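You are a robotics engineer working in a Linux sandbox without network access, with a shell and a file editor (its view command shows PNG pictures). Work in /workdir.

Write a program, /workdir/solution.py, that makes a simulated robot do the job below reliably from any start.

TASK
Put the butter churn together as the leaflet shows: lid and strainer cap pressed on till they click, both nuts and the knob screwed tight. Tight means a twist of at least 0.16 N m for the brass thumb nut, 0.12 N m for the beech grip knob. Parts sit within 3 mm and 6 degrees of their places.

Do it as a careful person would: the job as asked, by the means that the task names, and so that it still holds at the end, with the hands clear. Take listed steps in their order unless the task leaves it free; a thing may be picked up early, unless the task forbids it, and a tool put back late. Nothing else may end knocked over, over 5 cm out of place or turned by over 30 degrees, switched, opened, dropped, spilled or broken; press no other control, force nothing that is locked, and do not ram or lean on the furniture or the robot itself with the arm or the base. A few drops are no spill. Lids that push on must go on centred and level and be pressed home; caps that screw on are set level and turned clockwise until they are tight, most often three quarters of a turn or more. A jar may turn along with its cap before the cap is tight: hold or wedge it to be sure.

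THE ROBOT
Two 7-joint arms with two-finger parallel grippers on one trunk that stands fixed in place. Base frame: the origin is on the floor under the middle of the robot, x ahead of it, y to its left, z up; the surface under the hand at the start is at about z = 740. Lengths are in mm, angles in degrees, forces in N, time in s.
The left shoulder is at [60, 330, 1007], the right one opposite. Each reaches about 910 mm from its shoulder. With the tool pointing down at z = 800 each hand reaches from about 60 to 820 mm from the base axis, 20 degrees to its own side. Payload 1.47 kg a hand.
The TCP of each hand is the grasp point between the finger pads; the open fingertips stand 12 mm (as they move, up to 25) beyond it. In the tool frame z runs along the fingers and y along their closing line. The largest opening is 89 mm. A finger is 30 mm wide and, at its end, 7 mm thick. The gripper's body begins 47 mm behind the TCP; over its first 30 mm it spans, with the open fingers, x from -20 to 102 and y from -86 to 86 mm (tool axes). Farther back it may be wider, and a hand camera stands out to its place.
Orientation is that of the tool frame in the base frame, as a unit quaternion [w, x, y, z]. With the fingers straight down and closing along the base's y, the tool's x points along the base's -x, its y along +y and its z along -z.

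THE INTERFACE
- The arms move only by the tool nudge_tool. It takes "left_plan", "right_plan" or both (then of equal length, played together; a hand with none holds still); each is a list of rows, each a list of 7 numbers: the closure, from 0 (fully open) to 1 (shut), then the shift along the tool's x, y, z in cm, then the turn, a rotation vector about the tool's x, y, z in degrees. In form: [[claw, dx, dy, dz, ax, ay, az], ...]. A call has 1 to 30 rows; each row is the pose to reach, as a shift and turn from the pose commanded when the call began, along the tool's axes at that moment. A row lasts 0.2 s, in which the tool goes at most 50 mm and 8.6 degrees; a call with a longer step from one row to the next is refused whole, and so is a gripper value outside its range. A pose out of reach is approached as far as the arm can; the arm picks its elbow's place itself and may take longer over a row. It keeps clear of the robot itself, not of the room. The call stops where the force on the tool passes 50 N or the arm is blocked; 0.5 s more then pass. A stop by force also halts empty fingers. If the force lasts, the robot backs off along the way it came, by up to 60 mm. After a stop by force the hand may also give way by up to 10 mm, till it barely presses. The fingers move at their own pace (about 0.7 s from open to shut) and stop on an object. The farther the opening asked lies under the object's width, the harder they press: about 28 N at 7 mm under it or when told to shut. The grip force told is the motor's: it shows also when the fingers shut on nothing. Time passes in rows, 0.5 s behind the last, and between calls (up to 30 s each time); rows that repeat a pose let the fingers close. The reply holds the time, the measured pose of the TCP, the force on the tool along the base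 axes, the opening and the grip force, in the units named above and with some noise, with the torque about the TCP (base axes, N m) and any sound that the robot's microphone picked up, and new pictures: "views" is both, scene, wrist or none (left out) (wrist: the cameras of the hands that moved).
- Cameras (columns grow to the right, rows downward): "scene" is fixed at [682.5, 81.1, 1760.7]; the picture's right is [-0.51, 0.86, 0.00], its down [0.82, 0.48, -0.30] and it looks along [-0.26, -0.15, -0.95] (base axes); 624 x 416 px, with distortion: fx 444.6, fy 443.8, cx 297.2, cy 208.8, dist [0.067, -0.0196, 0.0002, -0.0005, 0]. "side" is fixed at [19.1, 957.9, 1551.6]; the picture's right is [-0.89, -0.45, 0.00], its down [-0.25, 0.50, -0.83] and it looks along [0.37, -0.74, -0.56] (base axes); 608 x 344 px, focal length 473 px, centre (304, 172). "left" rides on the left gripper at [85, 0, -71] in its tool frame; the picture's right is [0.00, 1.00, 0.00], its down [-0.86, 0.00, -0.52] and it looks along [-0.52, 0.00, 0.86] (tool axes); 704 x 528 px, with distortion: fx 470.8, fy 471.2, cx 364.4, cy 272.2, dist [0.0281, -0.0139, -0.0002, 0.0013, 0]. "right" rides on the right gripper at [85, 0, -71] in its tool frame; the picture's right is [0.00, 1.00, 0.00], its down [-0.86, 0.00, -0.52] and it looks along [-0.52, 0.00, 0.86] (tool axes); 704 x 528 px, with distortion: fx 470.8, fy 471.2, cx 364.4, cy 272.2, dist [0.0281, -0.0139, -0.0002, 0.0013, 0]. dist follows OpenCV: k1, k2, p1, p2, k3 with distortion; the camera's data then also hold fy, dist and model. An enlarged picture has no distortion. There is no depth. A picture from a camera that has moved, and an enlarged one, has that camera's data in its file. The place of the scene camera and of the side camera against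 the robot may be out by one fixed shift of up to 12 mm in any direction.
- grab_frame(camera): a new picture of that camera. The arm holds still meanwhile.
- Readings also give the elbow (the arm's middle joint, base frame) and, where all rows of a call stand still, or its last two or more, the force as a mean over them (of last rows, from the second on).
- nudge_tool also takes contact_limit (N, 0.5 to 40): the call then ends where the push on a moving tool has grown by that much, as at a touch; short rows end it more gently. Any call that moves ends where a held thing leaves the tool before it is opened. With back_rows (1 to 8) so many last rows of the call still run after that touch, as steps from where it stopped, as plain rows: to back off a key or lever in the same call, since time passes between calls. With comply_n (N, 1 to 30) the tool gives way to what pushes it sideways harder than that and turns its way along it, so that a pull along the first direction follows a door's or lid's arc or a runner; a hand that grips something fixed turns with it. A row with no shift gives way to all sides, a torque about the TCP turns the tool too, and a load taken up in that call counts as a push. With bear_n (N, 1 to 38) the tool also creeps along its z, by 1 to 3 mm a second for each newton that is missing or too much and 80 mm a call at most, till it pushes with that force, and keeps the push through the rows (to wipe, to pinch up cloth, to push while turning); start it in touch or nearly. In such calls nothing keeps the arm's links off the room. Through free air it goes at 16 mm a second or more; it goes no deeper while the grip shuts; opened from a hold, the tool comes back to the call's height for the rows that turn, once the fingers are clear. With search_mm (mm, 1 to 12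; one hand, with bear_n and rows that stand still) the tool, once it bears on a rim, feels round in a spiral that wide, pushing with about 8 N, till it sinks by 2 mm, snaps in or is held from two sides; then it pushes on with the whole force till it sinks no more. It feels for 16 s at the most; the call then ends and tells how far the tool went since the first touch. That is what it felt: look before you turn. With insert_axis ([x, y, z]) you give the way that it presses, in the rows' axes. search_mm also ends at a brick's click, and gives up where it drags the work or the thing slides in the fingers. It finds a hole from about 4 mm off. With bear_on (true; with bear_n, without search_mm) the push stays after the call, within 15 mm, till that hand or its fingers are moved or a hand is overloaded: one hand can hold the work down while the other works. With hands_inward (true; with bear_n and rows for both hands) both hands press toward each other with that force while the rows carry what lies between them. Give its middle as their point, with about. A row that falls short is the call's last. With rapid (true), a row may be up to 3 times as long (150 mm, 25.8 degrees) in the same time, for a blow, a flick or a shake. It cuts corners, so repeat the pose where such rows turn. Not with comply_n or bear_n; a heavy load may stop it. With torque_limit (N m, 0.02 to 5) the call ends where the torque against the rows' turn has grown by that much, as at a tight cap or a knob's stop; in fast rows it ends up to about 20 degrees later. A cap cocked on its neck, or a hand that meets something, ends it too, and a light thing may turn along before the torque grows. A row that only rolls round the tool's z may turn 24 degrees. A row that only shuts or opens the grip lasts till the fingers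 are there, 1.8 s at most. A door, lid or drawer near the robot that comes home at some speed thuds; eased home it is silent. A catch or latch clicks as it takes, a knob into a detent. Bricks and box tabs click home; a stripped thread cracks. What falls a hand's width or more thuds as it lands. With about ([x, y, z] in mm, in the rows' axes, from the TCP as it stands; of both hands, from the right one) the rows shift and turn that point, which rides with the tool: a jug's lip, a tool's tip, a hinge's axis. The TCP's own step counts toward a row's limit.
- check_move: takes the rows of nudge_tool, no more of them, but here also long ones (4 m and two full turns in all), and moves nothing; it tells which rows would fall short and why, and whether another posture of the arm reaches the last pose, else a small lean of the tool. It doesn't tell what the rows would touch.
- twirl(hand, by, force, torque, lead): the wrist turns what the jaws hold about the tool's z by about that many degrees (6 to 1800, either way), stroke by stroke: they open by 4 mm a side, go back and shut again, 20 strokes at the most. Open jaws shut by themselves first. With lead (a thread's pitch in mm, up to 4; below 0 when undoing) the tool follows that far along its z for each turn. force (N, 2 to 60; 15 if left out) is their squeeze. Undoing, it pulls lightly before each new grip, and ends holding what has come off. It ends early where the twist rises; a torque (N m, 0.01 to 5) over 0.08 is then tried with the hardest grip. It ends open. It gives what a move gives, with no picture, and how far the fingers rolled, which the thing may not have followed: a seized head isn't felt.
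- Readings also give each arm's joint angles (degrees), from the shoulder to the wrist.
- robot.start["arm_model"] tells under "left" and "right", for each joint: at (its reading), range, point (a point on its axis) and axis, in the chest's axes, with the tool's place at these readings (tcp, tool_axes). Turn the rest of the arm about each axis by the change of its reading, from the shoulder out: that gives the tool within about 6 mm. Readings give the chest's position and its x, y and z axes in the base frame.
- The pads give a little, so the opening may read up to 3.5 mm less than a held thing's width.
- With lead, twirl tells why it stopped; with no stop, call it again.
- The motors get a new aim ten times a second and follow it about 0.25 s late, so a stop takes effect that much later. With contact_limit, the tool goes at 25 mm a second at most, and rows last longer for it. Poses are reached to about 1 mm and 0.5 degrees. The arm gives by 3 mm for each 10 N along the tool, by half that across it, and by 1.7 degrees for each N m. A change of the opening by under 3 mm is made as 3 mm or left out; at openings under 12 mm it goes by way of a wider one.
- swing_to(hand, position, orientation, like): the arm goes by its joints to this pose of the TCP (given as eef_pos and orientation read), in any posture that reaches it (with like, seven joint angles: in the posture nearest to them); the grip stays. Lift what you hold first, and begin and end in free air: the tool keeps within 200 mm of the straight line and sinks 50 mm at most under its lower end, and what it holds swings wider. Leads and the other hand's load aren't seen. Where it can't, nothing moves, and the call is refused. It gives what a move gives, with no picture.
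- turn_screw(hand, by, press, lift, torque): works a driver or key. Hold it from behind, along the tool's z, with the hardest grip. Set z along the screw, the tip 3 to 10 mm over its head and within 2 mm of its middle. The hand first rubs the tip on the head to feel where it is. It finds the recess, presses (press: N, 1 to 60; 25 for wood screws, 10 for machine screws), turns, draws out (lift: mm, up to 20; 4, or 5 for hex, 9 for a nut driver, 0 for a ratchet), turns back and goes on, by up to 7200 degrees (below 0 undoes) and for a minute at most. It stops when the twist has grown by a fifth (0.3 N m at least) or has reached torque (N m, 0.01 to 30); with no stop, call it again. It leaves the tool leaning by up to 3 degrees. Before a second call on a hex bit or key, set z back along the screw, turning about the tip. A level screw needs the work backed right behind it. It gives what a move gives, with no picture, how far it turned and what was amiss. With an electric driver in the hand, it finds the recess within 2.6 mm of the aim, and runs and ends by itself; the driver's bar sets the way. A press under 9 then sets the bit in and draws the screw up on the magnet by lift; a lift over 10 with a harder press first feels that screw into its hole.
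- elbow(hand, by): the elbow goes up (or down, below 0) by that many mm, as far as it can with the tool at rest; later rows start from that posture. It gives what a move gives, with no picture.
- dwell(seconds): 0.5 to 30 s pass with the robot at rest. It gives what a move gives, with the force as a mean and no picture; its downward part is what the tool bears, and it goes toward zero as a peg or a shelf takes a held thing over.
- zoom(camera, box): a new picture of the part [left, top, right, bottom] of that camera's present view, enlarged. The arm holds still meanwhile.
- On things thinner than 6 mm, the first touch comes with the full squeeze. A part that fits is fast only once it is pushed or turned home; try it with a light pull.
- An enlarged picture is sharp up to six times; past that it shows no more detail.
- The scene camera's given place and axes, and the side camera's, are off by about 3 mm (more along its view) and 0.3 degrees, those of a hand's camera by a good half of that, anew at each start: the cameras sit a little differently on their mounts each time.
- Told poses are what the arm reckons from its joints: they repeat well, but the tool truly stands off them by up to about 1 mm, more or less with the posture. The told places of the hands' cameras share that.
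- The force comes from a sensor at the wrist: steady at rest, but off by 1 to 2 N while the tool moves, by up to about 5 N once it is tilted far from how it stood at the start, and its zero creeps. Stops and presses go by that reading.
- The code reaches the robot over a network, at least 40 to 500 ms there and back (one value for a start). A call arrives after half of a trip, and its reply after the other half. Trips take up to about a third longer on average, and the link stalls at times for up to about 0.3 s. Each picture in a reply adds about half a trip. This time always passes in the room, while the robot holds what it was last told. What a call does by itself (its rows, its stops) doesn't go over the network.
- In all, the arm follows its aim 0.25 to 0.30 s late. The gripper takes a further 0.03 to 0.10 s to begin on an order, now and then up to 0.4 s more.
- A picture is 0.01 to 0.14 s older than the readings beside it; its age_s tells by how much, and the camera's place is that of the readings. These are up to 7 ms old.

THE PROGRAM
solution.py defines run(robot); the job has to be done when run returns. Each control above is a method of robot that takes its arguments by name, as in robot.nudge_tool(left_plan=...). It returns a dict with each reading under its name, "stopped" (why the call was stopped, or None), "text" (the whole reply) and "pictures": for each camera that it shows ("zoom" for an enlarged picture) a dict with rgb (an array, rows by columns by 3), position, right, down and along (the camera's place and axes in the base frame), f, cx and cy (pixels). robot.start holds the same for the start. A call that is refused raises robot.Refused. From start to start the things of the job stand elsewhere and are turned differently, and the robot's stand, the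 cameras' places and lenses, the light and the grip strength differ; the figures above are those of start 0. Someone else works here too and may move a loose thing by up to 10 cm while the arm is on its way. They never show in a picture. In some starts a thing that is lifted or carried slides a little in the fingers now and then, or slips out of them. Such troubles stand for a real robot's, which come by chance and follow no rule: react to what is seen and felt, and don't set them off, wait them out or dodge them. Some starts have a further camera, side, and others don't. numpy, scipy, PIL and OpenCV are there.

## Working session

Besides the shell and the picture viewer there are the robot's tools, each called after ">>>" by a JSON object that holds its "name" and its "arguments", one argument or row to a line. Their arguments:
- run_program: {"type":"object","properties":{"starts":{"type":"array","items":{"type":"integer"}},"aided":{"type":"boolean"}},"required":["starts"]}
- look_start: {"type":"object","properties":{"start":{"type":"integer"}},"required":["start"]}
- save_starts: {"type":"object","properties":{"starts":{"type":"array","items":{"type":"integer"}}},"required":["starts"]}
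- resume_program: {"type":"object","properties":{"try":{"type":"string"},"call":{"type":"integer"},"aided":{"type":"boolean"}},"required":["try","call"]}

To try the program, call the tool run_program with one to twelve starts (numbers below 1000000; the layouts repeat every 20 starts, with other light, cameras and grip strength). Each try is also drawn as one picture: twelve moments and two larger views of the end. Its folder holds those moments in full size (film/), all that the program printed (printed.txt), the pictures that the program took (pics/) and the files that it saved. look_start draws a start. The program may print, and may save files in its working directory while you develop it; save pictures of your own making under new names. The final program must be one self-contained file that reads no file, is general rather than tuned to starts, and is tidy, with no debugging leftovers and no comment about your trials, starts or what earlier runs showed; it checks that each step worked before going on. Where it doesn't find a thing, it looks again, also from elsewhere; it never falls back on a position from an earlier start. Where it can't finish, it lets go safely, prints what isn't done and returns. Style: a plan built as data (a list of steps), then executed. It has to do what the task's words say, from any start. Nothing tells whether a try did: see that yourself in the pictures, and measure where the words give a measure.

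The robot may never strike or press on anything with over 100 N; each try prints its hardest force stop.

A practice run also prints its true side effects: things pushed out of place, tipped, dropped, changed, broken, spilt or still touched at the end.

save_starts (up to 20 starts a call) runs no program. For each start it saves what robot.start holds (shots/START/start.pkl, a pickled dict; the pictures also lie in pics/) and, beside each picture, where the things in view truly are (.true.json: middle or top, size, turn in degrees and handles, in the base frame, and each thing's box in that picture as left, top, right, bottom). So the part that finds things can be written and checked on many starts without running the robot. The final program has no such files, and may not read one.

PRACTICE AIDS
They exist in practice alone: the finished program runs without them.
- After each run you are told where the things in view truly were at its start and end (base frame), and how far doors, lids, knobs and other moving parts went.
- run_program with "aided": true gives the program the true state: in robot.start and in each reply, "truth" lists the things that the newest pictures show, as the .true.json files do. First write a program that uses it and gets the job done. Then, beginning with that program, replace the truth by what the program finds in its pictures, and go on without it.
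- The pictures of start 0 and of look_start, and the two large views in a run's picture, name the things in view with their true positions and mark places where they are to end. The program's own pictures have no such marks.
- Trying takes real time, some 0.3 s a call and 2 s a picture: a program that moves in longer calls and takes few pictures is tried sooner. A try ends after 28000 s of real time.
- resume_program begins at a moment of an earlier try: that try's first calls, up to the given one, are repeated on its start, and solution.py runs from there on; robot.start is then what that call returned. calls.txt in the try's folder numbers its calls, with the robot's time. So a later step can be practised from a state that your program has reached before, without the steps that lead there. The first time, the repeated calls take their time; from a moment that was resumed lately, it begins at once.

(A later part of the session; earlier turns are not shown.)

```bash
cd /workdir && cat src/a_head.py src/b_shape.py src/c_models.py
```

```text
"""Puts the butter churn together in the order of its leaflet.

Parts are found by fitting their outlines to the pictures of the hand cameras. Lengths are
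in mm and angles in degrees. A pose is a 4 x 4 matrix; a part's own frame has its origin in
the middle of its foot and z up.
"""
import math
from dataclasses import dataclass
from itertools import product

import cv2
import numpy as np
from scipy.spatial import ConvexHull
from scipy.spatial.transform import Rotation

# ---------------------------------------------------------------- poses


def turned(axis, angle):
    pose = np.eye(4)
    pose[:3, :3] = Rotation.from_euler(axis, angle, degrees=True).as_matrix()
    return pose


def frame(x=0.0, y=0.0, z=0.0, yaw=0.0):
    pose = turned('z', yaw)
    pose[:3, 3] = x, y, z
    return pose


def apply(pose, points):
    return np.asarray(points, float) @ pose[:3, :3].T + pose[:3, 3]


def yaw_of(pose):
    return math.degrees(math.atan2(pose[1, 0], pose[0, 0]))


def heading_of(pose):
    """Where the top of a tilted thing points to; for a level thing, its yaw."""
    return math.degrees(math.atan2(pose[1, 2], pose[0, 2])) if abs(pose[2, 2]) < 0.9 else yaw_of(pose)


def tilt_of(pose):
    return math.degrees(math.atan2(norm(pose[:2, 2]), pose[2, 2]))


def turn_of(pose):
    return Rotation.from_matrix(pose[:3, :3]).as_rotvec(degrees=True)


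def wrap(angle, period=360.0):
    return (angle + period / 2) % period - period / 2


inverse = np.linalg.inv
norm = np.linalg.norm

# ---------------------------------------------------------------- shapes


def circle(radius, z, at=(0, 0), sides=48):
    angles = np.arange(sides) * 2 * math.pi / sides
    radius *= 2 / (1 + math.cos(math.pi / sides))
    return np.stack([at[0] + radius * np.cos(angles), at[1] + radius * np.sin(angles),
                     np.full(sides, float(z))], axis=1)


def lathe(*profile, at=(0, 0), sides=32):
    """The corners of a round solid, from (radius, z) pairs."""
    return np.vstack([circle(radius, z, at, sides) for radius, z in profile])


def rectangle(xs, ys, z):
    return np.array([(xs[0], ys[0], z), (xs[1], ys[0], z), (xs[1], ys[1], z), (xs[0], ys[1], z)], float)


def block(xs, ys, zs):
    return np.vstack([rectangle(xs, ys, z) for z in zs])


def square(side, z):
    return rectangle((-side / 2, side / 2), (-side / 2, side / 2), z)


def teeth(zs, first=0):
    """The corners of each of the pinion's twelve teeth."""
    tooth = [(x, y, z) for z in zs for x, y in ((9.6, -1.62), (12.45, -0.87), (12.45, 0.87), (9.6, 1.62))]
    return [apply(turned('z', angle), tooth) for angle in np.arange(first, 360, 30)]


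class Shape:
    """Convex solids, seen by their silhouettes, and closed lines drawn on them.

    Cores only hide what lies behind them. The shape looks the same after a turn by period
    about its z (0: after any turn). It is recognised where that share of its outline shows.
    """

    def __init__(self, solids=(), lines=(), cores=(), period=0, share=0.5, clear=False):
        self.period, self.share, self.clear = period, share, clear
        self.pieces = [*solids, *cores]
        planes, self.firsts, ends, faces, owners = [], [], [], [], []
        for index, corners in enumerate(self.pieces):
            hull = ConvexHull(corners)
            own, face = np.unique(hull.equations.round(5), axis=0, return_inverse=True)
            face = face.ravel() + sum(map(len, planes))
            self.firsts.append(face.min())
            planes.append(own)
            for facet, neighbours in enumerate(hull.neighbors if index < len(solids) else ()):
                for opposite, other in enumerate(neighbours):
                    if face[facet] < face[other]:
                        ends.append(corners[np.delete(hull.simplices[facet], opposite)])
                        faces.append((face[facet], face[other]))
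                        owners.append(index)
        for line in lines:
            line = line + (0, 0, 0.1)
            ends += list(np.stack([line, np.roll(line, 1, axis=0)], axis=1))
            faces += [(0, 0)] * len(line)
            owners += [-1] * len(line)
        self.planes = np.vstack(planes)
        self.ends, self.faces, self.owners = np.array(ends), np.array(faces), np.array(owners)
        self.corners = np.vstack([*self.pieces, *lines])
        self.middle = np.array([0, 0, (self.corners[:, 2].min() + self.corners[:, 2].max()) / 2])

    def distance(self, pose, points, floor=-math.inf):
        """How near the nearest of the points comes, at the least, to the pieces that rise over the floor."""
        heights = apply(inverse(pose), points) @ self.planes[:, :3].T + self.planes[:, 3]
        rising = [apply(pose, corners)[:, 2].max() > floor for corners in self.pieces]
        return np.maximum.reduceat(heights, self.firsts, axis=1)[:, rising].min(initial=math.inf)

    def radius(self, pose):
        """How far the shape spreads from the plumb line through its middle."""
        return norm(((self.corners - self.middle) @ pose[:2, :3].T), axis=1).max()

    def period_at(self, pose):
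        """After which turn about the plumb line the shape looks the same."""
        return self.period if abs(pose[2, 2]) > 0.97 else 360

    def hides(self, eye, points, owners=None):
        """Which points lie behind the shape, as seen from the eye (all in its own frame)."""
        if self.clear or not len(points):
            return np.zeros(len(points), bool)
        slope = (points - eye) @ self.planes[:, :3].T
        along = -(self.planes[:, :3] @ eye + self.planes[:, 3]) / np.where(slope == 0, 1e-9, slope)
        enter = np.maximum.reduceat(np.where(slope < 0, along, -np.inf), self.firsts, axis=1)
        leave = np.minimum.reduceat(np.where(slope < 0, np.inf, along), self.firsts, axis=1)
        hit = (enter < leave + 1e-4) & (enter < 1 + 1e-4) & (leave > 0)
        if owners is not None:
            hit &= np.arange(len(self.firsts)) != owners[:, None]
        return hit.any(axis=1)

    def outline(self, pose, view, count, others=()):
        """Points spread evenly over the visible edges, and the edges' directions there."""
        eye = apply(inverse(pose), view.eye)
        front = self.planes[:, :3] @ eye + self.planes[:, 3] > 0
        shown = (front[self.faces[:, 0]] != front[self.faces[:, 1]]) | (self.owners < 0)
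        start, run = self.ends[shown, 0], self.ends[shown, 1] - self.ends[shown, 0]
        length = norm(np.cross(run, start - eye), axis=1) / ((start - eye) ** 2).sum(axis=1)
        marks = (np.arange(count) + 0.5) / count * length.sum()
        edge = np.searchsorted(length.cumsum(), marks)
        points = start[edge] + run[edge] * (1 - (length.cumsum()[edge] - marks) / length[edge])[:, None]
        seen = ~self.hides(eye, points, self.owners[shown][edge])
        points, run = apply(pose, points[seen]), run[edge][seen] @ pose[:3, :3].T
        for shape, place in others:
            back = inverse(place)
            seen = ~shape.hides(apply(back, view.eye), apply(back, points))
            points, run = points[seen], run[seen]
        return points, run / norm(run, axis=1)[:, None]


STUDS = ((53.1, -24), (53.1, 24))
KNOB_STUD = (-34, 12)
STRAINER = (-14.1, -35.2)

JAR = Shape(
    [lathe((57.7, 5), (57.7, 112), sides=48)],
    [circle(50.4, 138.2), circle(48, 141.6), circle(54.9, 5.9), circle(10.8, 27.2), circle(5.1, 27.2)],
    [lathe((57.7, 112), (50.4, 142))],
    share=0.2, clear=True)
DASHER = Shape(
    [block((-37.5, 37.5), (-3, 3), (26.5, 92.7)), block((-3, 3), (-37.5, 37.5), (26.5, 92.7)),
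     lathe((8.5, 24.6), (8.5, 114), (7.5, 115)), lathe((5, 115), (5, 142.6)),
     np.vstack([square(7.07, 142.6), square(7.07, 160.3), square(3.9, 163.5)])],
    period=90, share=0.3)
LID = Shape(
    [lathe((53, 0), (53, 14.8), (52, 15.8), sides=64), lathe((13.1, 15.8), (13.1, 19.5)),
     lathe((7.65, 15.8), (7.65, 24), (6.85, 24.8), at=STRAINER),
     lathe((3, 15.8), (3, 28), (2.3, 29), at=KNOB_STUD, sides=16),
     block((40.2, 66), (6.4, 35.2), (59.3, 70.4)), block((40.2, 66), (-35.2, -6.4), (59.3, 70.4)),
     np.vstack([rectangle((40.2, 66), (-35.2, 35.2), 59.3), rectangle((40.2, 66), (-11, 11), 40.2)]),
     *[lathe((3, 70.4), (3, 90.7), (2.3, 91.7), at=stud, sides=16) for stud in STUDS]],
    [circle(5.2, 19.5)],
    [block((37, 54), (-12, 12), (15.8, 40.2))],
    period=360, share=0.35)
WASHER = Shape([lathe((11.52, 0.85), (11.52, 2.76), (10.8, 3.05))], [circle(6.25, 3.05), circle(5.54, 2.3)])
PINION = Shape([], [np.vstack(teeth([15.8])), square(7.8, 15.8)], [lathe((8.5, 0), (8.5, 15.8))], period=90)
WHEEL = Shape(
    [lathe((40.07, 4.4), (40.07, 9.2), sides=64), lathe((9, 9.2), (9, 24), (7, 26)),
     lathe((5, 26), (5, 54.5)), lathe((6.5, 54.5), (9, 57.4), (9, 66.2)),
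     np.vstack([block((0, 0), (-8.2, 8.2), (60.1, 64.3)), block((52, 52), (-7.1, 7.1), (60.1, 64.3))]),
     lathe((7.1, 60.1), (6.9, 65.6), (11.4, 93), (11.3, 100.4), (11, 107.4), at=(52, 0))],
    [circle(30.8, 9.2)],
    period=360, share=0.4)
BAR = Shape(
    [block((-13, 13), (-35, 35), (0.7, 10)), lathe((6, 10), (6, 17.3), (4.2, 19.2))],
    [circle(3.65, 10, (0, -24), 24), circle(3.65, 10, (0, 24), 24)],
    period=180)
NUT = Shape([], [circle(10.5, 17.3), circle(3.32, 17.3, sides=24)],
            [lathe((8.3, 0), (8.3, 5)), lathe((11.2, 5), (11.2, 16))])
CAP = Shape([lathe((11.53, 0), (11.53, 14.8), (11.25, 15.7))])
KNOB = Shape([lathe((9.24, 21), (14.95, 35.8), (14.95, 47.6), (13.6, 50.5), (6, 55)), lathe((9, 0), (9.2, 21))])
LYING_PINIONS = [Shape(teeth([0, 15.8], first), cores=[lathe((9.9, 0), (9.9, 15.8))]) for first in (0, 7.5, 15, 22.5)]
LYING_NUT = Shape([lathe((7.8, 0), (8.3, 0.5), (8.3, 5)), lathe((10.5, 5), (11.3, 6), (11.3, 16.3), (10.5, 17.2))])
UPTURNED_NUT = Shape([], [circle(7.8, -0.2), circle(3.9, -0.2, sides=24), circle(10.6, 4.8)], NUT.pieces)
UPTURNED_KNOB = Shape(KNOB.pieces, [circle(3.4, -0.2, sides=24)])
OPEN_CAP = Shape(CAP.pieces, [circle(8.1, -0.2)])
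BLOCK = Shape([block((-39.7, 39.7), (-39.7, 39.7), (0.5, 25.7))], period=90, share=0.4)
REST = Shape([block((-24.8, 24.8), (-19.8, 19.8), (0.5, 5.7)), block((-3.8, 3.8), (-19.8, 19.8), (5.7, 13.7))],
             period=180, share=0.4)
LEAFLET = Shape([np.vstack([rectangle((-210, 210), (-96, 96), 0), rectangle((-210, 210), (30, 32), 265)])],
                [rectangle((-210, 210), (-96, -96), 0)], period=360, share=0.2)
FROM_AFAR = {PINION: NUT, **dict.fromkeys(LYING_PINIONS, CAP)}


def tip_reach(opening):
    """How far the fingertips stand beyond the TCP."""
    return float(np.interp(opening, [8, 16, 26, 36, 50, 70, 88.8], [25, 25.1, 24.9, 24.2, 22.7, 18.5, 12.2]))


def finger_shape(opening):
    """Both fingers at this opening, in the tool's frame."""
    tip, solids, cores = tip_reach(opening) + 0.4, [], []
    for side in (-1, 1):
        face, plate, back = (side * (opening / 2 + depth) for depth in (-0.26, 3.17, 9.1))
        solids.append(np.vstack([block((-13.6, 13.6), (plate, back), (tip - 32, tip)),
                                 block((-13.45, 13.45), (face, face), (tip - 32, tip - 2.55))]))
        cores += [block((-14, 14), (plate, back + 3 * side), (tip - 32, tip - 11.5)),
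                  block((-15, 15), (face - side, back + 12 * side), (tip - 70, tip - 31))]
    return Shape(solids, cores=cores, period=360, share=0.5)


def hand_points(opening, hollow=False):
    """Points that fill the room which the hand needs; if hollow, not the gap between its fingers."""
    tip, points = tip_reach(opening), []
    for xs, across, zs, step in (((-14, 14), opening / 2 + 12, (tip - 40, tip), 6),
                                 ((-20, 20), opening / 2 + 24, (-36, tip - 40), 10), ((-22, 22), 65, (-200, -36), 14),
                                 ((20, 102), 26, (-200, -48), 14), ((-48, 48), 48, (-200, -80), 14)):
        marks = [np.linspace(low, high, math.ceil((high - low) / step) + 1)
                 for low, high in (xs, (-across, across), zs)]
        points.append(np.stack(np.meshgrid(*marks), axis=-1).reshape(-1, 3))
    if hollow:
        points[0] = points[0][np.abs(points[0][:, 1]) > opening / 2 - 1]
    return np.vstack(points)
```

```bash
cd /workdir && cat src/d_vision.py src/e_hand.py
```

```text
# ---------------------------------------------------------------- vision


class View:
    """A picture without distortion, as a field of edges.

    Each pixel holds the squared colour gradient as a complex number, so that an edge counts
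    the same whichever of its sides is the brighter.
    """

    COLOURS = np.array([[0.33, 0.33, 0.33], [1.2, -1.2, 0], [0, 1.2, -1.2]], np.float32)

    def __init__(self, picture):
        self.eye = np.array(picture['position'], float)
        axes = np.array([picture['right'], picture['down'], picture['along']], float)
        self.focal = picture['f']
        lens = np.array([[self.focal, 0, picture['cx']],
                         [0, picture.get('fy') or self.focal, picture['cy']], [0, 0, 1]])
        self.matrix = lens @ axes
        rgb = np.asarray(picture['rgb'], np.float32)
        if picture.get('dist') is not None:
            maps = cv2.initUndistortRectifyMap(lens, np.array(picture['dist'], float), None, lens,
                                               rgb.shape[1::-1], cv2.CV_32FC1)
            rgb = cv2.remap(rgb, *maps, cv2.INTER_LINEAR, borderMode=cv2.BORDER_REPLICATE)
        self.rgb = rgb
        self.size = np.array(rgb.shape[1::-1])
        self.colours = np.log(rgb + 25) @ self.COLOURS.T
        self.fields = {}

    def mask(self, things, floor):
        """0 where these things are seen to rise over the floor, else 1."""
        mask = np.ones(self.size[::-1], np.float32)
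        for corners in (apply(pose, piece) for shape, pose in things for piece in shape.pieces):
            if corners[:, 2].max() > floor:
                hull = cv2.convexHull(self.project(corners).clip(-1e4, 1e4).astype(np.int32))
                cv2.fillConvexPoly(mask, hull, 0)
                cv2.polylines(mask, [hull], True, 0, 7)
        return mask

    def field(self, blur):
        """The edges at this blur (px), and the level at which one stands out from the grain."""
        blur = round(max(blur, 0.8), 1)
        if blur not in self.fields:
            soft = cv2.GaussianBlur(self.colours, (0, 0), blur)
            gradient = cv2.Sobel(soft, -1, 1, 0) + 1j * cv2.Sobel(soft, -1, 0, 1)
            edges = ((gradient * blur / 3.2) ** 2).sum(axis=2).astype(np.complex64)
            self.fields[blur] = edges, 6 * np.median(np.abs(edges)) + 0.04 ** 2
        return self.fields[blur]

    def project(self, points):
        image = (np.asarray(points) - self.eye) @ self.matrix.T
        return image[..., :2] / np.maximum(image[..., 2:], 1.0)

    def scale(self, point):
        """Pixels for each mm at this point."""
        return self.focal / ((point - self.eye) @ self.matrix[2])

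    def shows(self, pixels, border=3):
        return ((pixels > border) & (pixels < self.size - 1 - border)).all(axis=-1)

    def edge_points(self, shape, pose, count, others):
        """The shape's outline in the picture: points, their pixels and the normals there."""
        points, runs = shape.outline(pose, self, count, others)
        pixels = self.project(points)
        runs = self.project(points + 0.1 * runs) - pixels
        return points, pixels, runs[:, ::-1] * (1, -1) / (norm(runs, axis=1)[:, None] + 1e-9)

    def extent(self, shape, pose, others=()):
        """A measure for the length of the outline that is to be seen."""
        pixels = self.edge_points(shape, pose, 2000, others)[1]
        return len(np.unique(pixels[self.shows(pixels)] // 4, axis=0)) + 1

    def match(self, pixels, normals, reach, scale):
        """For each pixel the signed way to the likeliest edge along its normal, and its strength."""
        edges, grain = self.field(min(2.5, max(0.2 * scale, reach / 10)))
        steps = np.arange(-math.ceil(2 * reach) - 1, math.ceil(2 * reach) + 2)
        probes = (pixels[:, None] + steps[:, None] * normals[:, None]).astype(np.float32)
        found = cv2.remap(edges.view(np.float32).reshape(*edges.shape, 2), probes, None, cv2.INTER_LINEAR)
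        found = found[..., 0] + 1j * found[..., 1]
        across = (found * (normals[:, :1] - 1j * normals[:, 1:]) ** 2).real
        before, here, after = across[:, :-2], across[:, 1:-1], across[:, 2:]
        peak = (here > before) & (here >= after) & (here > 0)
        ways = steps[1:-1] + 0.5 * (after - before) / np.where(peak, 2 * here - before - after, np.inf)
        strength = peak * here / (np.abs(found[:, 1:-1]) + grain)
        best = (strength * np.abs(here) ** 0.15 * np.exp(-0.5 * (ways / reach) ** 2)).argmax(axis=1)
        rows = np.arange(len(pixels))
        return ways[rows, best], strength[rows, best]


def moved(pose, pivot, change):
    """The pose after a shift (mm) and a turn (degrees) in the pivot's frame."""
    step = np.eye(4)
    step[:3, :3] = Rotation.from_rotvec(change[3:], degrees=True).as_matrix()
    step[:3, 3] = change[:3]
    return pivot @ step @ inverse(pivot) @ pose


def fit(shape, pose, views, slack, others=(), pivot=None, reach=2.5):
    """Moves the pose till the shape's outline lies on the pictures' edges.

    slack says how far it is expected to shift and turn along the six ways of the pivot's
    frame. Gives the pose and the share of the outline that was found there.
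    """
    pivot = pose if pivot is None else pivot
    slack, change, score = np.array(slack, float), np.zeros(6), 0.0
    for reach in np.geomspace(reach, 0.3, 7):
        now = moved(pose, pivot, change)
        probes = [moved(pose, pivot, change + 0.01 * way) @ inverse(now) for way in np.diag(slack)]
        found, total = [], 0
        for view in views:
            points, pixels, normals = view.edge_points(shape, now, 500, others)
            total += len(points)
            inside = view.shows(pixels)
            if inside.sum() < 12:
                continue
            points, pixels, normals = points[inside], pixels[inside], normals[inside]
            scale = view.scale(points.mean(axis=0))
            spread = max(reach * scale, 1.2)
            ways, strength = view.match(pixels, normals, spread, scale)
            slopes = [((view.project(apply(probe, points)) - pixels) * normals).sum(axis=1) * 100
                      for probe in probes]
            found.append(np.column_stack([np.transpose(slopes) / spread, ways / spread, strength]))
        if not found:
            return pose, 0.0
        found = np.vstack(found)
        slopes, misses, strength = found[:, :6], found[:, 6], found[:, 7]
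        step, so_far = np.zeros(6), change / np.maximum(slack, 1e-9)
        for width in (1.5, 0.8, 0.5, 0.5):
            weight = 0.3 * strength / (1 + ((misses - slopes @ step) / width) ** 2) ** 2
            step = np.linalg.solve(slopes.T * weight @ slopes + np.eye(6), slopes.T * weight @ misses - so_far)
        change = change + step * slack
        score = (strength * np.exp(-0.5 * (misses - slopes @ step) ** 2)).sum() / max(len(found), 0.7 * total, 100)
    return moved(pose, pivot, change), float(score)


def grid(*spans, step):
    """Shifts along three axes, up to the given span each."""
    marks = [np.arange(-(span // step), span // step + 1) * step for span in spans]
    return np.stack(np.meshgrid(*marks), axis=-1).reshape(-1, 3)


def search(shape, view, poses, shifts, step, others=(), keep=3, mask=1):
    """Tries each pose with each shift. Gives the few distinct ones that fit the edges best."""
    edges, grain = view.field(0.7 * step * view.scale(apply(poses[len(poses) // 2], shape.middle)))
    edges = np.pad(mask * edges / (np.abs(edges) + grain), 1)
    shifted = (shifts @ view.matrix.T).T.astype(np.float32)[:, :, None]
    hits = []
    for pose in poses:
        points, _, normals = view.edge_points(shape, pose, 120, others)
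        if len(points) < 15:
            continue
        image = ((points - view.eye) @ view.matrix.T).T.astype(np.float32)[:, None] + shifted
        columns, rows = (np.clip(image[k] / np.maximum(image[2], 1) + 1.5, 0, view.size[k] + 1).astype(int)
                         for k in (0, 1))
        scores = (edges[rows, columns] @ (normals[:, 0] - 1j * normals[:, 1]) ** 2).real / len(points)
        hits += [(scores[k], pose, shifts[k]) for k in np.argsort(-scores)[:30]]
    best, marks = [], shape.corners[::max(1, len(shape.corners) // 12)]
    for _, pose, shift in sorted(hits, key=lambda hit: -hit[0]):
        pose = frame(*shift) @ pose
        if all(norm(apply(pose, marks) - apply(other, marks), axis=1).max() > 3 * step for other in best):
            best.append(pose)
            if len(best) == keep:
                break
    return best


def scan(shape, view, poses, spans, keep, mask):
    """The likeliest of these poses, shifted by up to the spans (mm, level) and 45 mm more."""
    step = float(np.clip(shape.radius(poses[0]) / 10, 2, 5))
    half = step * round(45 / step)
    cells = grid(*spans, 0, step=2 * half)
    cells = cells[view.shows(view.project(cells + apply(poses[0], shape.middle)), -1.3 * half)]
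    poses = [frame(*cell) @ pose for cell in cells for pose in poses]
    return search(shape, view, poses, grid(half, half, 0, step=step), step, (), keep, mask) if poses else []


def recognise(shape, views, guess, spans, turn, slack, others):
    """Seeks the shape within these spans (mm) and this turn about the plumb line of the guess.

    Gives the fits that were found. From some sides little shows how a thing is turned, so
    where only a small turn is expected, a fit without one counts for more.
    """
    def refined(pose, reach):
        return fit(shape, pose, views, slack, others, frame(*apply(pose, shape.middle)), reach)

    radius, pivot = shape.radius(guess), frame(*apply(guess, shape.middle))
    step = float(np.clip(radius / 25, 0.6, 4))
    turn = min(turn, shape.period_at(guess) / 2)
    yaws = np.linspace(-turn, turn, 2 * math.ceil(math.radians(turn) * radius / (2 * step)) + 1)
    poses = [moved(guess, pivot, (0, 0, 0, 0, 0, yaw)) for yaw in yaws]
    fits = [refined(pose, 2 * step) for pose in search(shape, views[0], poses, grid(*spans, step=step), step, others)]
    if fits and 0 < turn < 10:
        best = max(fits, key=lambda found: found[1])[0]
        pose, score = refined(frame(*(best - guess)[:3, 3]) @ guess, 1.2)
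        fits.append((pose, score + 0.05))
    return [*fits, refined(guess, 1.5)]


def best_fit(shape, fits):
    pose, score = max(fits, key=lambda found: found[1], default=(None, 0))
    return pose if score > shape.share else None
# ---------------------------------------------------------------- hands

DOWN = np.diag([-1.0, 1, -1, 1])
FULL_OPENING = 89.0
TABLE = 740.0
TRAVEL = 1085.0  # at this height of the TCP the hand and any load pass over everything
ROLL_LIMIT = 150.0
AXES = 'right', 'down', 'along'
ARM_LENGTH, WRIST_BACK, WRIST_ASIDE = 638.0, 247.0, 76.0
OUT_OF_REACH = 'the pose is out of reach'


class Trouble(Exception):
    """Something did not go as it should."""


def tool_pose(stance):
    """A stance is x, y, z of the TCP, the hand's yaw, and its lean about the closing line."""
    return frame(*stance[:4]) @ turned('y', stance[4]) @ DOWN


def stance_of(pose, near_yaw):
    yaw = near_yaw + wrap(math.degrees(math.atan2(-pose[0, 1], pose[1, 1])) - near_yaw)
    rest = frame(yaw=-yaw) @ pose @ DOWN
    return np.array([*pose[:3, 3], yaw, math.degrees(math.atan2(rest[0, 2], rest[2, 2]))])


def raised(stance, by):
    return stance + (0, 0, by, 0, 0)


def withdrawn(stance, by):
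    return stance_of(tool_pose(stance) @ frame(z=-by), stance[3])


class Hand:
    def __init__(self, robot, side, readings):
        self.robot, self.side, self.readings = robot, side, readings
        self.outward = 1 if side == 'left' else -1
        self.easy_yaw = 160.0 * self.outward
        self.aim_opening(self.opening)
        self.drift, self.camera_fix = np.eye(4), np.eye(4)
        self.yaw_offset = yaw_of(self.pose @ DOWN) + self.roll
        self.mount = self.lens = self.lens_pose = None
        self.load = self.grasp = self.grip = None
        self.held_width, self.carry_height = 0.0, TRAVEL
        self.clicks = 0

    # What the hand reads

    def reading(self, name):
        return np.array(self.readings[f'{self.side}_{name}'], float)

    @property
    def opening(self):
        return float(self.reading('gripper_width'))

    @property
    def roll(self):
        """The wrist's angle; it grows as the hand turns clockwise, seen from behind."""
        return -self.outward * self.reading('joint angles')[6]

    @property
    def contorted(self):
        """Whether the elbow has swung out or the wrist has flipped over."""
        joints = self.reading('joint angles')
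        return abs(joints[2]) > 40 or joints[5] < 0

    @property
    def read_pose(self):
        pose = frame(*self.reading('eef_pos'))
        pose[:3, :3] = Rotation.from_quat(np.roll(self.reading('orientation'), -1)).as_matrix()
        return pose

    @property
    def pose(self):
        """The tool's pose as read, less the drift of that reading against the camera's place."""
        pose = self.read_pose
        pose[:3, :3] = self.drift[:3, :3] @ pose[:3, :3]
        pose[:3, 3] += self.drift[:3, 3]
        return pose

    @property
    def stance(self):
        return stance_of(self.pose, self.yaw_offset - self.roll)

    @property
    def lost_load(self):
        return self.load is not None and self.opening < self.held_width / 2

    @property
    def shoulder(self):
        return np.array([60.0, 330 * self.outward, 1007])

    @property
    def travel_height(self):
        return self.carry_height if self.load else TRAVEL

    def reaches(self, stance):
        pose = tool_pose(stance)
        way = apply(pose, (0, 0, -WRIST_BACK)) - self.shoulder
        along, across = way @ pose[:3, 2], norm(np.cross(way, pose[:3, 2]))
        return math.hypot(along, across - WRIST_ASIDE) < ARM_LENGTH and abs(stance[3] - self.easy_yaw) < 165

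    def over(self, stance):
        """The stance at the height for travel, or as near to that as the arm reaches."""
        higher = (raised(stance, by) for by in np.arange(self.travel_height - stance[2], 0, -5))
        return next(filter(self.reaches, higher), stance)

    def aloft(self, stance):
        """The stance at the height for travel, drawn in toward the shoulder till the arm reaches it."""
        top, inward = raised(stance, max(self.travel_height - stance[2], 0)), self.shoulder[:2] - stance[:2]
        nearer = (top + (*inward * share, 0, 0, 0) for share in np.arange(0, 0.3, 0.02))
        return next(filter(self.reaches, nearer), self.over(stance))

    # Moves

    def call(self, control, **arguments):
        try:
            reply = getattr(self.robot, control)(**arguments)
        except self.robot.Refused as refusal:
            raise Trouble(f'{control} was refused: {refusal}') from None
        self.readings.update(reply)
        self.clicks += any(line.startswith('heard') and ('snap' in line or 'click' in line)
                           for line in reply['text'].splitlines())
        return reply

    def play(self, rows, **options):
        """Plays rows of shifts (mm) and turns. Gives why they were stopped, if they were."""
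        plan = [[self.closure, *(float(v) / 10 for v in row[:3]), *map(float, row[3:])] for row in rows]
        stopped = self.call('nudge_tool', **{f'{self.side}_plan': plan}, **options)['stopped']
        if stopped and 'held thing' in stopped:
            if self.load:
                raise Trouble(f'the {self.load.name} slipped out of the fingers')
            return None
        return stopped

    def go(self, goal, pace=40.0, **options):
        """Goes straight to the stance, by pace mm a row. Gives why it was stopped, if it was."""
        way = goal - self.stance
        count = max(1, math.ceil(max(norm(way[:3]) / pace, norm(way[3:]) / 7.8)))
        path = np.linspace(goal - way, goal, count + 1)[1:]
        for leg in np.array_split(path, math.ceil(max(count / 28, norm(way[3:]) / 160))):
            askew = turn_of(inverse(self.pose) @ tool_pose(self.stance))
            if norm(askew) > 3:
                self.play([[0, 0, 0, *askew * share] for share in np.linspace(0, 1, 8)])
            steps = inverse(self.pose) @ np.array([tool_pose(stance) for stance in (*leg, leg[-1], leg[-1])])
            stopped = self.play([[*step[:3, 3], *turn_of(step)] for step in steps], **options)
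            if stopped:
                return stopped
            if np.abs(self.stance - leg[-1]).max() > 8:
                nearer = norm(goal - self.stance) < norm(way) - 5
                return self.go(goal, pace, **options) if nearer else OUT_OF_REACH
        return None

    def heed(self, stopped):
        if stopped:
            raise Trouble(f'the {self.side} hand was stopped: {stopped}')

    def move(self, goal, pace=40.0):
        self.heed(self.go(goal, pace))

    def touches(self, goal, pace=5.0, force=4):
        """Goes to the stance gently, and tells whether it met something on the way."""
        stopped = self.go(goal, pace, contact_limit=force)
        if stopped == OUT_OF_REACH:
            self.heed(stopped)
        return bool(stopped)

    def approach(self, goal):
        if self.touches(goal) and norm((self.stance - goal)[:3]) > 4:
            raise Trouble(f'something is in the way of the {self.side} hand')

    def back_off(self, distance):
        """Draws the hand back along its fingers, or else up; the arm may still be pressing at first."""
        goal = withdrawn(self.stance, distance)
        if not self.reaches(goal):
            goal = raised(self.stance, distance)
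        self.play([[0, 0, -4 * row, 0, 0, 0] for row in (1, 2, 3, 3)])
        self.move(goal, pace=12)

    def lift(self, by):
        """Lifts the load gently. If it is caught it is let go, lest it take something along."""
        part = self.load
        if self.touches(raised(self.stance, by), pace=10, force=9):
            self.release()
            part.lose()
            raise Trouble(f'the {part.name} is caught')

    def rise(self):
        top = self.over(self.stance)
        if top[2] - self.stance[2] > 60:
            if self.load:
                self.lift(30)
            else:
                self.move(raised(self.stance, 30), pace=10)
        if top[2] - self.stance[2] > 5:
            self.move(top)

    def travel(self, goal):
        """Goes to a stance in free air, over the top of everything."""
        if norm((goal - self.stance)[[0, 1, 3, 4]]) > 25:
            self.rise()
            for stance in (self.aloft(self.stance), self.aloft(goal), self.over(goal)):
                stopped = norm(stance - self.stance) > 10 and self.go(stance)
                if stopped == OUT_OF_REACH:
                    self.swing(stance)
                else:
                    self.heed(stopped)
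        self.move(goal)

    def look_out(self, lookout):
        self.travel(np.array(lookout) * (1, self.outward, 1, self.outward, 1))

    def swing(self, goal):
        """Goes to the stance by the arm's joints, ending with the elbow up and in."""
        orientation = np.roll(Rotation.from_matrix(tool_pose(goal)[:3, :3]).as_quat(), 1)
        like = [40, -20, -10, 115, 0, 85, self.outward * (goal[3] - self.yaw_offset)]
        self.call('swing_to', hand=self.side, position=goal[:3].tolist(), orientation=orientation.tolist(), like=like)

    def park(self):
        home = np.array([390, 340 * self.outward, TRAVEL, self.easy_yaw, 0])
        if norm(home - self.stance) > 5:
            self.travel(home)
        if self.contorted:
            self.swing(home)

    def aim_opening(self, opening):
        """The fingers go to this opening during the next move."""
        self.closure = float(np.clip(1 - opening / FULL_OPENING, 0, 1))

    def set_opening(self, opening):
        self.aim_opening(opening)
        self.play([[0] * 6] * 2)

    def release(self):
        """Lets go, and draws the fingers back till they are well clear of the load."""
        depth = tip_reach(self.opening) - apply(self.grip, self.load.shape.corners)[:, 2].min()
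        self.load = None
        self.set_opening(self.opening + 9)
        self.back_off(depth + 30)

    def twist(self, angle, pace, **options):
        count = math.ceil(abs(angle) / pace)
        return self.play([[0] * 5 + [angle * (row + 1) / count] for row in range(count)], **options)

    # Pictures

    def view(self, picture):
        camera = frame(*picture['position'])
        camera[:3, :3] = Rotation.from_matrix(np.transpose([picture[axis] for axis in AXES])).as_matrix()
        if self.mount is None:
            self.mount = inverse(self.pose) @ camera
        tool, read = camera @ inverse(self.mount), self.read_pose
        self.drift = tool @ inverse(read)
        self.drift[:3, 3] = tool[:3, 3] - read[:3, 3]
        camera = tool @ self.camera_fix @ self.mount
        return View({**picture, **dict(zip(AXES, camera[:3, :3].T)), 'position': camera[:3, 3]})

    def overview(self):
        view = self.view(self.call('grab_frame', camera=self.side)['pictures'][self.side])
        self.lens, self.lens_pose = view, self.pose
        return view

    def close_up(self, shape, pose, margin):
        """An enlarged picture of the shape at this pose, and of margin mm around it."""
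        corners = apply(self.lens_pose @ inverse(self.pose) @ pose, shape.corners)
        pixels, size = self.lens.project(corners), self.lens.size
        margin *= abs(self.lens.scale(corners.mean(axis=0)))
        low, high = np.clip([pixels.min(axis=0) - margin, pixels.max(axis=0) + margin], 0, size)
        half = size / 2 * max(*(high - low) / size, 1 / 6)
        middle = np.clip((low + high) / 2, half, size - half)
        box = np.round([*(middle - half), *(middle + half)]).astype(int).tolist()
        return self.view(self.call('zoom', camera=self.side, box=box)['pictures']['zoom'])

    def in_the_way(self):
        """The fingers and what they hold, as they stand in the camera's view."""
        load = [(self.load.shape, self.pose @ self.grip)] if self.load else []
        return [(finger_shape(self.opening), self.pose), *load]

    def calibrate(self):
        """Finds how the camera truly sits on the hand, from where it sees the open fingers."""
        view, fingers = self.overview(), finger_shape(self.opening)
        guesses = search(fingers, view, [self.pose], grid(7, 7, 8, step=0.8), 0.8)
        seen = best_fit(fingers, [fit(fingers, guess, [view], (3, 3, 3, 0.2, 0.2, 0.2), reach=1.2)
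                                  for guess in guesses])
        if seen is not None:
            self.camera_fix = inverse(seen) @ self.pose @ self.camera_fix
        return seen is not None
```

```bash
cd /workdir && cat src/f_parts.py
```

```text
# ---------------------------------------------------------------- the parts

AROUND, FINELY, HALVES = tuple(range(0, 360, 30)), tuple(range(0, 360, 10)), (90, 270)
LENGTHWISE = tuple(yaw for yaw in FINELY if abs(wrap(yaw, 180)) <= 30)
CROSSWISE = tuple(yaw + 90 for yaw in LENGTHWISE)


@dataclass(frozen=True)
class Grasp:
    """Where the fingertips end on a part that lies at the origin, and how the hand may stand."""
    at: tuple
    width: float
    yaws: tuple = AROUND
    leans: tuple = (0, 15, -15, 25, -25)
    ahead: float = 0  # how far the middle of the pads lies beside that point
    mounts: bool = True  # if not, the part is laid down again to be taken anew
    turn: float = 0  # by so much it is then turned upright
    slants: bool = False  # the hand comes in along its fingers, not straight down

    @property
    def opening(self):
        return self.width + 11


@dataclass(frozen=True)
class Posture:
    """A way for a part to lie on a level top: its looks, its grasps (the best first), its tilt toward x."""
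    shape: Shape
    grasps: tuple = ()
    tilt: float = 0
    spin: float = 0  # about its own axis

    @property
    def pose(self):
        tilted = turned('y', self.tilt) @ turned('z', self.spin)
        low = apply(tilted, self.shape.corners)[:, 2].min() if self.tilt else 0
        return frame(-apply(tilted, self.shape.middle)[0], 0, -low) @ tilted

    @property
    def sprawls(self):
        """Whether this is a large part that has toppled, and may well rest on something."""
        return self.tilt > 0 and self.shape in (DASHER, LID, WHEEL)


@dataclass(frozen=True)
class Seat:
    """A part's place in the frame of its base."""
    base: str
    pose: np.ndarray
    entry: float  # from this height above the seat on it may touch
    loose: float  # from this height on it is guided and may be let go
    yaw: float  # how the hand best stands
    peek: tuple = (0, 0, 45)  # the shift of the hand from which its camera sees the base


class Part:
    def __init__(self, name, side, postures, seat=None, stand=None):
        """The first posture is the upright one. stand names what it comes on, and how high."""
        self.name, self.side, self.postures, self.seat, self.stand = name, side, postures, seat, stand
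        self.posture, self.pose = postures[0], None
        self.mounted = self.fallen = False
        self.view = None  # the picture in which it was last found after a fall
        self.setbacks = 0  # after each it is looked for, and taken, from another side
        self.tried = []  # the grasps that have failed on it since it was last picked up
        self.clicks = 0  # how many clicks had been heard when it was picked up

    @property
    def shape(self):
        return self.posture.shape

    @property
    def place(self):
        """The frame on which it lies."""
        return self.pose @ inverse(self.posture.pose)

    @property
    def possible_postures(self):
        return self.postures if self.fallen else [self.posture]

    def mount(self):
        self.view, self.mounted, self.fallen = None, True, False

    def lose(self):
        self.posture, self.pose, self.view, self.mounted, self.fallen = self.postures[0], None, None, False, True


def fetching(width, yaws=FINELY, along=0):
    """Grasps that only bring a part out of a tight spot."""
    return [Grasp((along, 0, 1.7), width, yaws, (0, 25, -25, 45), ahead, mounts=False) for ahead in (0, 9, -9)]


def upright(shape, height, width, yaws=AROUND):
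    """Close to other things a small part is taken with the pads' edges, or from the side."""
    grasps = [Grasp((0, 0, height), width, yaws, ahead=ahead) for ahead in (0, 8, -8)]
    return Posture(shape, (*grasps, Grasp((0, 0, height), width, yaws, (45,), mounts=False)))


def flat(shape, width, tilt=0, *first):
    """A thin part is taken with the fingertips on the table; if tilted, it leans on something."""
    grasps = [Grasp((0, 0, -2.5), width, FINELY, (0,), ahead, mounts=not tilt) for ahead in (0, 9, -9)]
    return Posture(shape, (*first, *grasps), tilt)


def lying(shape, width, length, tilt=90, along=0, yaws=(180,)):
    """A part that has fallen on its side, with its top toward x."""
    grasps = [Grasp((along, 0, 1.7), width, yaws, (-25,), mounts=False, turn=80),
              Grasp((along, 0, 1.7), width, (0, 180), mounts=False),
              *fetching(width + 4, LENGTHWISE, along), *fetching(length + 4, CROSSWISE)]
    return Posture(shape, tuple(grasps), tilt)


def toppled_lid(tilt, spin, turn):
    """The lid is turned back by the ends of its bracket; one that stands on edge is fetched by its rim."""
    ends, rim = apply(Posture(LID, (), tilt, spin).pose, [(53, 0, 64), (-40, 0, 8)])
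    ends = ends[0], 0, max(ends[2] - 13, 1.7)
    grasps = [Grasp(ends, 70, (180,), (-30,), mounts=False, turn=turn),
              Grasp(ends, 70, (180,), (-8, -15), mounts=False), Grasp(ends, 70, (0,), (45,), mounts=False)]
    if tilt <= 90:
        grasps.append(Grasp(tuple(rim), 16, HALVES, (0,), mounts=False))
    return Posture(LID, tuple(grasps), tilt, spin)


def toppled_dasher(tilt):
    """The dasher lies on two of its paddles. It is stood up by its shaft, or else fetched by the other two."""
    shaft, paddles = apply(Posture(DASHER, (), tilt, 45).pose, [(0, 0, 137), (0, 0, 60)]) + [(0, 0, -12), (0, 0, 10)]
    grasps = [Grasp((shaft[0], 0, max(shaft[2], 1.7)), 10, (180,), (lean,), mounts=False, turn=tilt)
              for lean in (-30, -15, 0)]
    grasps += [Grasp(tuple(paddles), width, yaws, (0, 25, -25), ahead, mounts=False)
               for ahead in (0, 18, -18) for width, yaws in ((57, (0, 180)), (66, HALVES))]
    return Posture(DASHER, tuple(grasps), tilt, 45)


def toppled_wheel(spin):
    """The wheel lies on its rim and its crank. It is stood up by its hub, or else fetched by its rim."""
    pose = Posture(WHEEL, (), 118.6, spin).pose
    hub, rim = apply(pose @ frame(yaw=-spin), [(11, 0, 32), (-27, 0, 4.6)])
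    grasps = (Grasp(tuple(hub), 18, (180,), (-30,), mounts=False, turn=110, slants=True),
              Grasp(tuple(rim), 18, HALVES, mounts=False))
    return Posture(WHEEL, grasps, 118.6, spin)


def upturned(shape, width):
    turning = Grasp((0, 0, 1.7), width, AROUND, (-20,), 5, mounts=False, turn=77)
    return Posture(shape, (turning, *fetching(width)), 180)


def make_parts():
    bracket, crank = ((53.1, 0, 42.5), 26, HALVES), ((28.5, 0, 56), 16)
    dasher = [Posture(DASHER, (Grasp((0, 0, 123), 10, FINELY, (0,)), Grasp((0, 0, 146), 8.5, FINELY, (0,)))),
              toppled_dasher(90), toppled_dasher(109.3)]
    lid = [Posture(LID, (Grasp(*bracket, (0,)), Grasp(*bracket, (20, -20, 40), mounts=False))),
           toppled_lid(72, 0, 72), toppled_lid(90, 0, 90), toppled_lid(144.2, 180, 120)]
    wheel = [Posture(WHEEL, (Grasp(*crank, (0,), (0,)), Grasp(*crank, (180,), (0,), mounts=False),
                             Grasp(*crank, (0,), (-20,), mounts=False))),
             toppled_wheel(118), toppled_wheel(-118)]
    nut = [upright(NUT, 4, 23), upturned(UPTURNED_NUT, 23), lying(LYING_NUT, 23, 20)]
    pinion = [upright(PINION, 4, 24), *[lying(shape, 24, 20, yaws=(0, 180)) for shape in LYING_PINIONS]]
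    along_ridge = Grasp((0, 0, -2.5), 23, (70, 90, 110, 250, 270, 290), (0,))
    bar = [upright(BAR, 4.5, 26, HALVES), lying(BAR, 70, 20, 90, -4), lying(BAR, 70, 26, 134),
           lying(BAR, 70, 26, 180, yaws=(0, 180))]
    parts = [
        Part('jar', 'left', [Posture(JAR)]),
        Part('block', 'left', [Posture(BLOCK)]),
        Part('dasher', 'left', dasher, Seat('jar', frame(0, 0, 8), 20, 3, 180, (0, 0, 135)), ('block', 6)),
        Part('lid', 'left', lid, Seat('jar', frame(0, 0, 130, -90), 43, 4, 180, (0, 120, 40))),
        Part('knob', 'left', [upright(KNOB, 31, 30), upturned(UPTURNED_KNOB, 30), lying(KNOB, 30, 56, 80, 12)],
             Seat('lid', frame(*KNOB_STUD, 16), 13, 9, 270)),
        Part('strainer cap', 'left', [upright(CAP, 6, 23), upturned(OPEN_CAP, 23), lying(OPEN_CAP, 23, 20, 97)],
             Seat('lid', frame(*STRAINER, 17), 8, 3.5, 270)),
        Part('leaflet', 'right', [Posture(LEAFLET)]),
        Part('crank wheel', 'right', wheel, Seat('lid', frame(13, 0, 67) @ turned('y', 90), 12, 6, -90, (55, 0, 50))),
        Part('bearing bar', 'right', bar, Seat('lid', frame(53.1, 0, 72), 20, 3, -180)),
        Part('rest', 'right', [Posture(REST)]),
        Part('washer', 'right', [flat(WASHER, 23, 0, along_ridge), flat(WASHER, 23, 20)],
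             Seat('lid', frame(0, 0, 19.5), 23, 8, -90), ('rest', 14)),
        Part('pinion', 'right', pinion, Seat('lid', frame(0, 0, 22.6), 20, 3, -90)),
        Part('first nut', 'right', nut, Seat('lid', frame(*STUDS[0], 82), 10, 8.6, -180)),
        Part('second nut', 'right', nut, Seat('lid', frame(*STUDS[1], 82), 10, 8.6, -180)),
    ]
    return {part.name: part for part in parts}


# Stances of the left hand from which the table is searched; the right hand's are mirrored.
LOOKOUTS = [(390, 190, 1130, 0, 0), (600, 200, 1130, 180, 0), (520, 300, 1130, 90, 0),
            (330, 340, 1130, 30, 0), (420, 20, 1130, 0, 0), (480, 60, 1130, 270, 0)]
# Level tops, other than the table, on which a falling part may land, and their heights.
TOPS = {'lid': 16, 'block': 26, 'rest': 6}
TABLE_EDGE = 305.0  # where the table begins, along x
ON_TABLE, LEANING = (3, 3, 0.5, 0, 0, 6), (3, 3, 3, 3, 3, 6)
SURE_ROOM, LEAST_ROOM = 18.0, 5.0
CLEARING = lathe((10, 5), (30, 5), (50, 5), (90, 100), sides=12)


def swept(stance, points):
    """Where these points of the hand pass as it comes straight down to the stance."""
    heights = (0, 35, 70, 110) if abs(stance[4]) > 5 else (0,)
    return np.vstack([apply(tool_pose(raised(stance, height)), points) for height in heights])


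class Bench:
    """Knows where the parts are, and looks for them."""

    def __init__(self, robot):
        readings = dict(robot.start)
        self.hands = {side: Hand(robot, side, readings) for side in ('left', 'right')}
        self.parts = make_parts()
        self.last_view = None

    def other_hand(self, hand):
        return self.hands['right' if hand.side == 'left' else 'left']

    def others(self, *but):
        held = [hand.load for hand in self.hands.values()]
        return [(part.shape, part.pose) for part in self.parts.values()
                if part.pose is not None and part not in (*but, *held)]

    def seat_pose(self, part):
        pose = self.parts[part.seat.base].pose @ part.seat.pose
        if part.shape is PINION:
            pose = frame(*pose[:3, 3], yaw_of(self.parts['dasher'].pose))
        return pose

    def has_seat(self, part):
        """Whether what the part goes on is in its place."""
        return part.seat and (part.seat.base == 'jar' or self.parts[part.seat.base].mounted)

    def sits(self, part, height, aside):
        """Whether the part is on its seat, about this height above it and this far beside it at most."""
        seat = self.seat_pose(part)
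        offset = (part.pose - seat)[:3, 3]
        return norm(offset[:2]) < aside and -5 < offset[2] < height + 2.5 and tilt_of(inverse(seat) @ part.pose) < 6

    def relocate(self, part, pose):
        """Notes where a part is; what is mounted together has moved together."""
        together = [other for other in self.parts.values() if other.mounted or other.shape is JAR]
        if part in together and part.shape in (JAR, LID) and part.pose is not None:
            change = pose @ inverse(part.pose)
            for other in together:
                other.pose = change @ other.pose
        part.pose = pose

    # Looking closely

    def sight(self, hand, part, guess, spans=(6, 6, 0), turn=8, slack=ON_TABLE, earlier=()):
        """Looks at where the part should be. Gives its pose, or None."""
        view = self.last_view = hand.close_up(part.shape, guess, max(spans) + 4)
        others = self.others(part) + hand.in_the_way()
        pose = best_fit(part.shape, recognise(part.shape, [view, *earlier], guess, spans, turn, slack, others))
        if pose is not None and earlier:
            in_sight = view.extent(part.shape, pose, self.others(part)) > view.extent(part.shape, pose) / 2
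            if in_sight and fit(part.shape, pose, [view], slack, others)[1] < part.shape.share / 2:
                return None  # only the earlier pictures show it there
        return pose

    def sight_on_seat(self, hand, part, height):
        """Looks for the part up to this height above its seat. Gives its pose, or None."""
        seat = self.seat_pose(part)
        guess = (seat if part.pose is None else part.pose).copy()
        guess[:3, 3] = seat[:3, 3] + (0, 0, height / 2)
        turn = 0 if part.shape is WHEEL else 180 if part.pose is None else 6
        return self.sight(hand, part, guess, (0, 0, height / 2 + 5), turn, (0.6, 0.6, 2, 1, 1, 2))

    def sight_leaning(self, hand, part, foot):
        """Looks for a tall part that stands or leans with its foot near this point. Gives its pose, or None."""
        view = hand.close_up(part.shape, frame(*foot), 45)
        others = self.others(part) + hand.in_the_way()
        poses = [frame(*foot, heading) @ turned('y', tilt) @ frame(yaw=spin - heading)
                 for tilt in range(0, 25, 6) for heading in range(0, 360, 18 if tilt else 360)
                 for spin in range(0, 90, 10)]
        guesses = search(part.shape, view, poses, grid(15, 15, 15, step=3), 3, others, keep=6)
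        fits = [fit(part.shape, guess, [view], LEANING, others, frame(*apply(guess, part.shape.middle)), 5)
                for guess in guesses]
        return best_fit(part.shape, [(pose, score - 0.1) for pose, score in fits])

    def identify(self, hand, part, place, again=False):
        """Sees whether the part lies near this place. Notes where, and in which posture."""
        view = self.last_view = hand.close_up(part.shape, place @ part.posture.pose, 28 if part.fallen else 14)
        others, found = self.others(part) + hand.in_the_way(), []
        turn = 6 if part.shape is LEAFLET else 180 if part.fallen or part.pose is None else 20
        for posture in part.possible_postures:
            shape = posture.shape
            slack = LEANING if posture.sprawls or part.fallen and shape is DASHER else ON_TABLE
            for pose, score in recognise(shape, [view], place @ posture.pose, (10, 10, 0), turn, slack, others):
                if again and part.view and score > shape.share:
                    earlier = recognise(shape, [part.view], pose, (6, 6, 0), 0, slack, self.others(part))
                    score = (score + max(share for _, share in earlier)) / 2
                shown = view.extent(shape, pose, others)
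                if score > shape.share and (not part.fallen or shown > 0.7 * view.extent(shape, pose)):
                    found.append(((score - 0.4) * shown if part.fallen else score, posture, pose))
        if found:
            _, part.posture, pose = max(found, key=lambda entry: entry[0])
            part.view = view if part.fallen else None
            self.relocate(part, pose)
        return bool(found)

    # Searching

    def likely_places(self, hand, part, view, middle, spans, keep):
        """Places on the level around this middle where the view shows something like the part, and how like."""
        others = hand.in_the_way() + ([] if part.mounted else self.others(part))
        mask = view.mask(others, middle[2] + 1)
        looks = {(FROM_AFAR.get(posture.shape, posture.shape), posture.tilt, posture.spin): posture
                 for posture in part.possible_postures}
        for (shape, tilt, _), posture in looks.items():
            count = 36 if posture.sprawls else 24 if tilt % 180 else 12
            yaws = np.unique(np.arange(count) * shape.period_at(posture.pose) / count)
            if shape is LEAFLET or part.mounted:
                yaws = np.arange(-120, -59, 4)
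            for pose in scan(shape, view, [frame(*middle, yaw) @ posture.pose for yaw in yaws], spans, keep, mask):
                pose, score = fit(shape, pose, [view], ON_TABLE, others, frame(*apply(pose, shape.middle)), 4)
                yield score * view.extent(shape, pose, others) / view.extent(shape, pose), pose @ inverse(posture.pose)

    def places(self, hand, part, view):
        """Where a part may be: where it was, on its stand, on the table, or on top of something."""
        if part.pose is not None:
            yield part.place
        if part.stand and self.parts[part.stand[0]].pose is not None:
            yield self.parts[part.stand[0]].pose @ frame(z=part.stand[1])
        height = TABLE + (part.seat.pose[2, 3] if part.mounted else 0)
        likely = list(self.likely_places(hand, part, view, (560, 0, height), (300, 590), 8))
        for name, height in TOPS.items():
            top = self.parts[name]
            if part.fallen and top is not part and top.pose is not None:
                likely += [(score, place) for score, place in
                           self.likely_places(hand, part, view, apply(top.pose, (0, 0, height)), (0, 0), 2)
                           if top.shape.distance(top.pose, apply(place, [(0, 0, -2)])) < 0]
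        tried = []
        for _, place in sorted(likely, key=lambda entry: -entry[0]):
            if len(tried) < 6 and place[0, 3] > TABLE_EDGE and all(norm(place[:3, 3] - at) > 5 for at in tried):
                tried.append(place[:3, 3])
                yield place

    def spot(self, hand, part, view):
        """Looks for the part from where the hand stands. Tells whether it was found."""
        if part.fallen and part.pose is None and self.has_seat(part):
            if part.shape is DASHER:
                stands = (self.parts[name].pose for name in ('block', 'jar'))
                poses = (self.sight_leaning(hand, part, apply(at, (0, 0, 15))) for at in stands if at is not None)
                part.pose = next((pose for pose in poses if pose is not None), None)
            else:
                part.pose = self.sight_on_seat(hand, part, part.seat.entry)
            if part.pose is not None:
                return True
        return any(self.identify(hand, part, place) for place in self.places(hand, part, view))

    def find(self, hand, parts):
        """Searches for the parts from one lookout after the other. Gives those that were not found."""
        first = sum(part.setbacks for part in parts) % len(LOOKOUTS)
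        for lookout in LOOKOUTS[first:] + LOOKOUTS[:first]:
            if parts:
                hand.look_out(lookout)
                view = hand.overview()
                parts = [part for part in parts if not self.spot(hand, part, view)]
        return parts

    def take_stock(self, hand):
        """Looks again for the churn and for the loose things on this hand's side."""
        churn = self.parts['lid' if self.parts['lid'].mounted else 'jar']
        loose = [part for part in self.parts.values() if part.side == hand.side and not part.mounted
                 and part is not hand.load and part.shape not in (JAR, LEAFLET)]
        missing = self.find(hand, [churn, *sorted(loose, key=lambda part: part.pose is None)])
        if churn in missing:
            raise Trouble(f'the {churn.name} is not found')
        for part in loose:
            if part in missing:
                part.lose()
            elif part.fallen and self.has_seat(part) and self.sits(part, part.seat.loose, 8):
                part.mount()

    # Room for the hand

    def room(self, points, floor=-math.inf, *but):
        """How far these points stay from what rises over the floor."""
        middle = points.mean(axis=0)
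        reach = norm(points - middle, axis=1).max() + SURE_ROOM
        return min([SURE_ROOM] + [shape.distance(pose, points, floor) for shape, pose in self.others(*but)
                                  if norm(pose[:2, 3] - middle[:2]) < reach + norm(shape.corners, axis=1).max()])

    def roomiest(self, hand, stances, points, best_yaw, enough, floor=-math.inf, *but):
        """The easiest stance with enough room for these points of the hand, else one of the roomiest."""
        stances, rooms = [stance for stance in stances if hand.reaches(raised(stance, 100))], []
        stances.sort(key=lambda stance: abs(stance[3] - best_yaw) + 30 * abs(stance[4]))
        for stance in stances:
            rooms.append(self.room(swept(stance, points), floor, *but))
            if rooms[-1] >= enough:
                return stance, rooms[-1]
        if not rooms:
            return None, -math.inf
        first = next(index for index, room in enumerate(rooms) if room >= max(rooms) - 0.2 * abs(max(rooms)))
        return stances[first], rooms[first]
```

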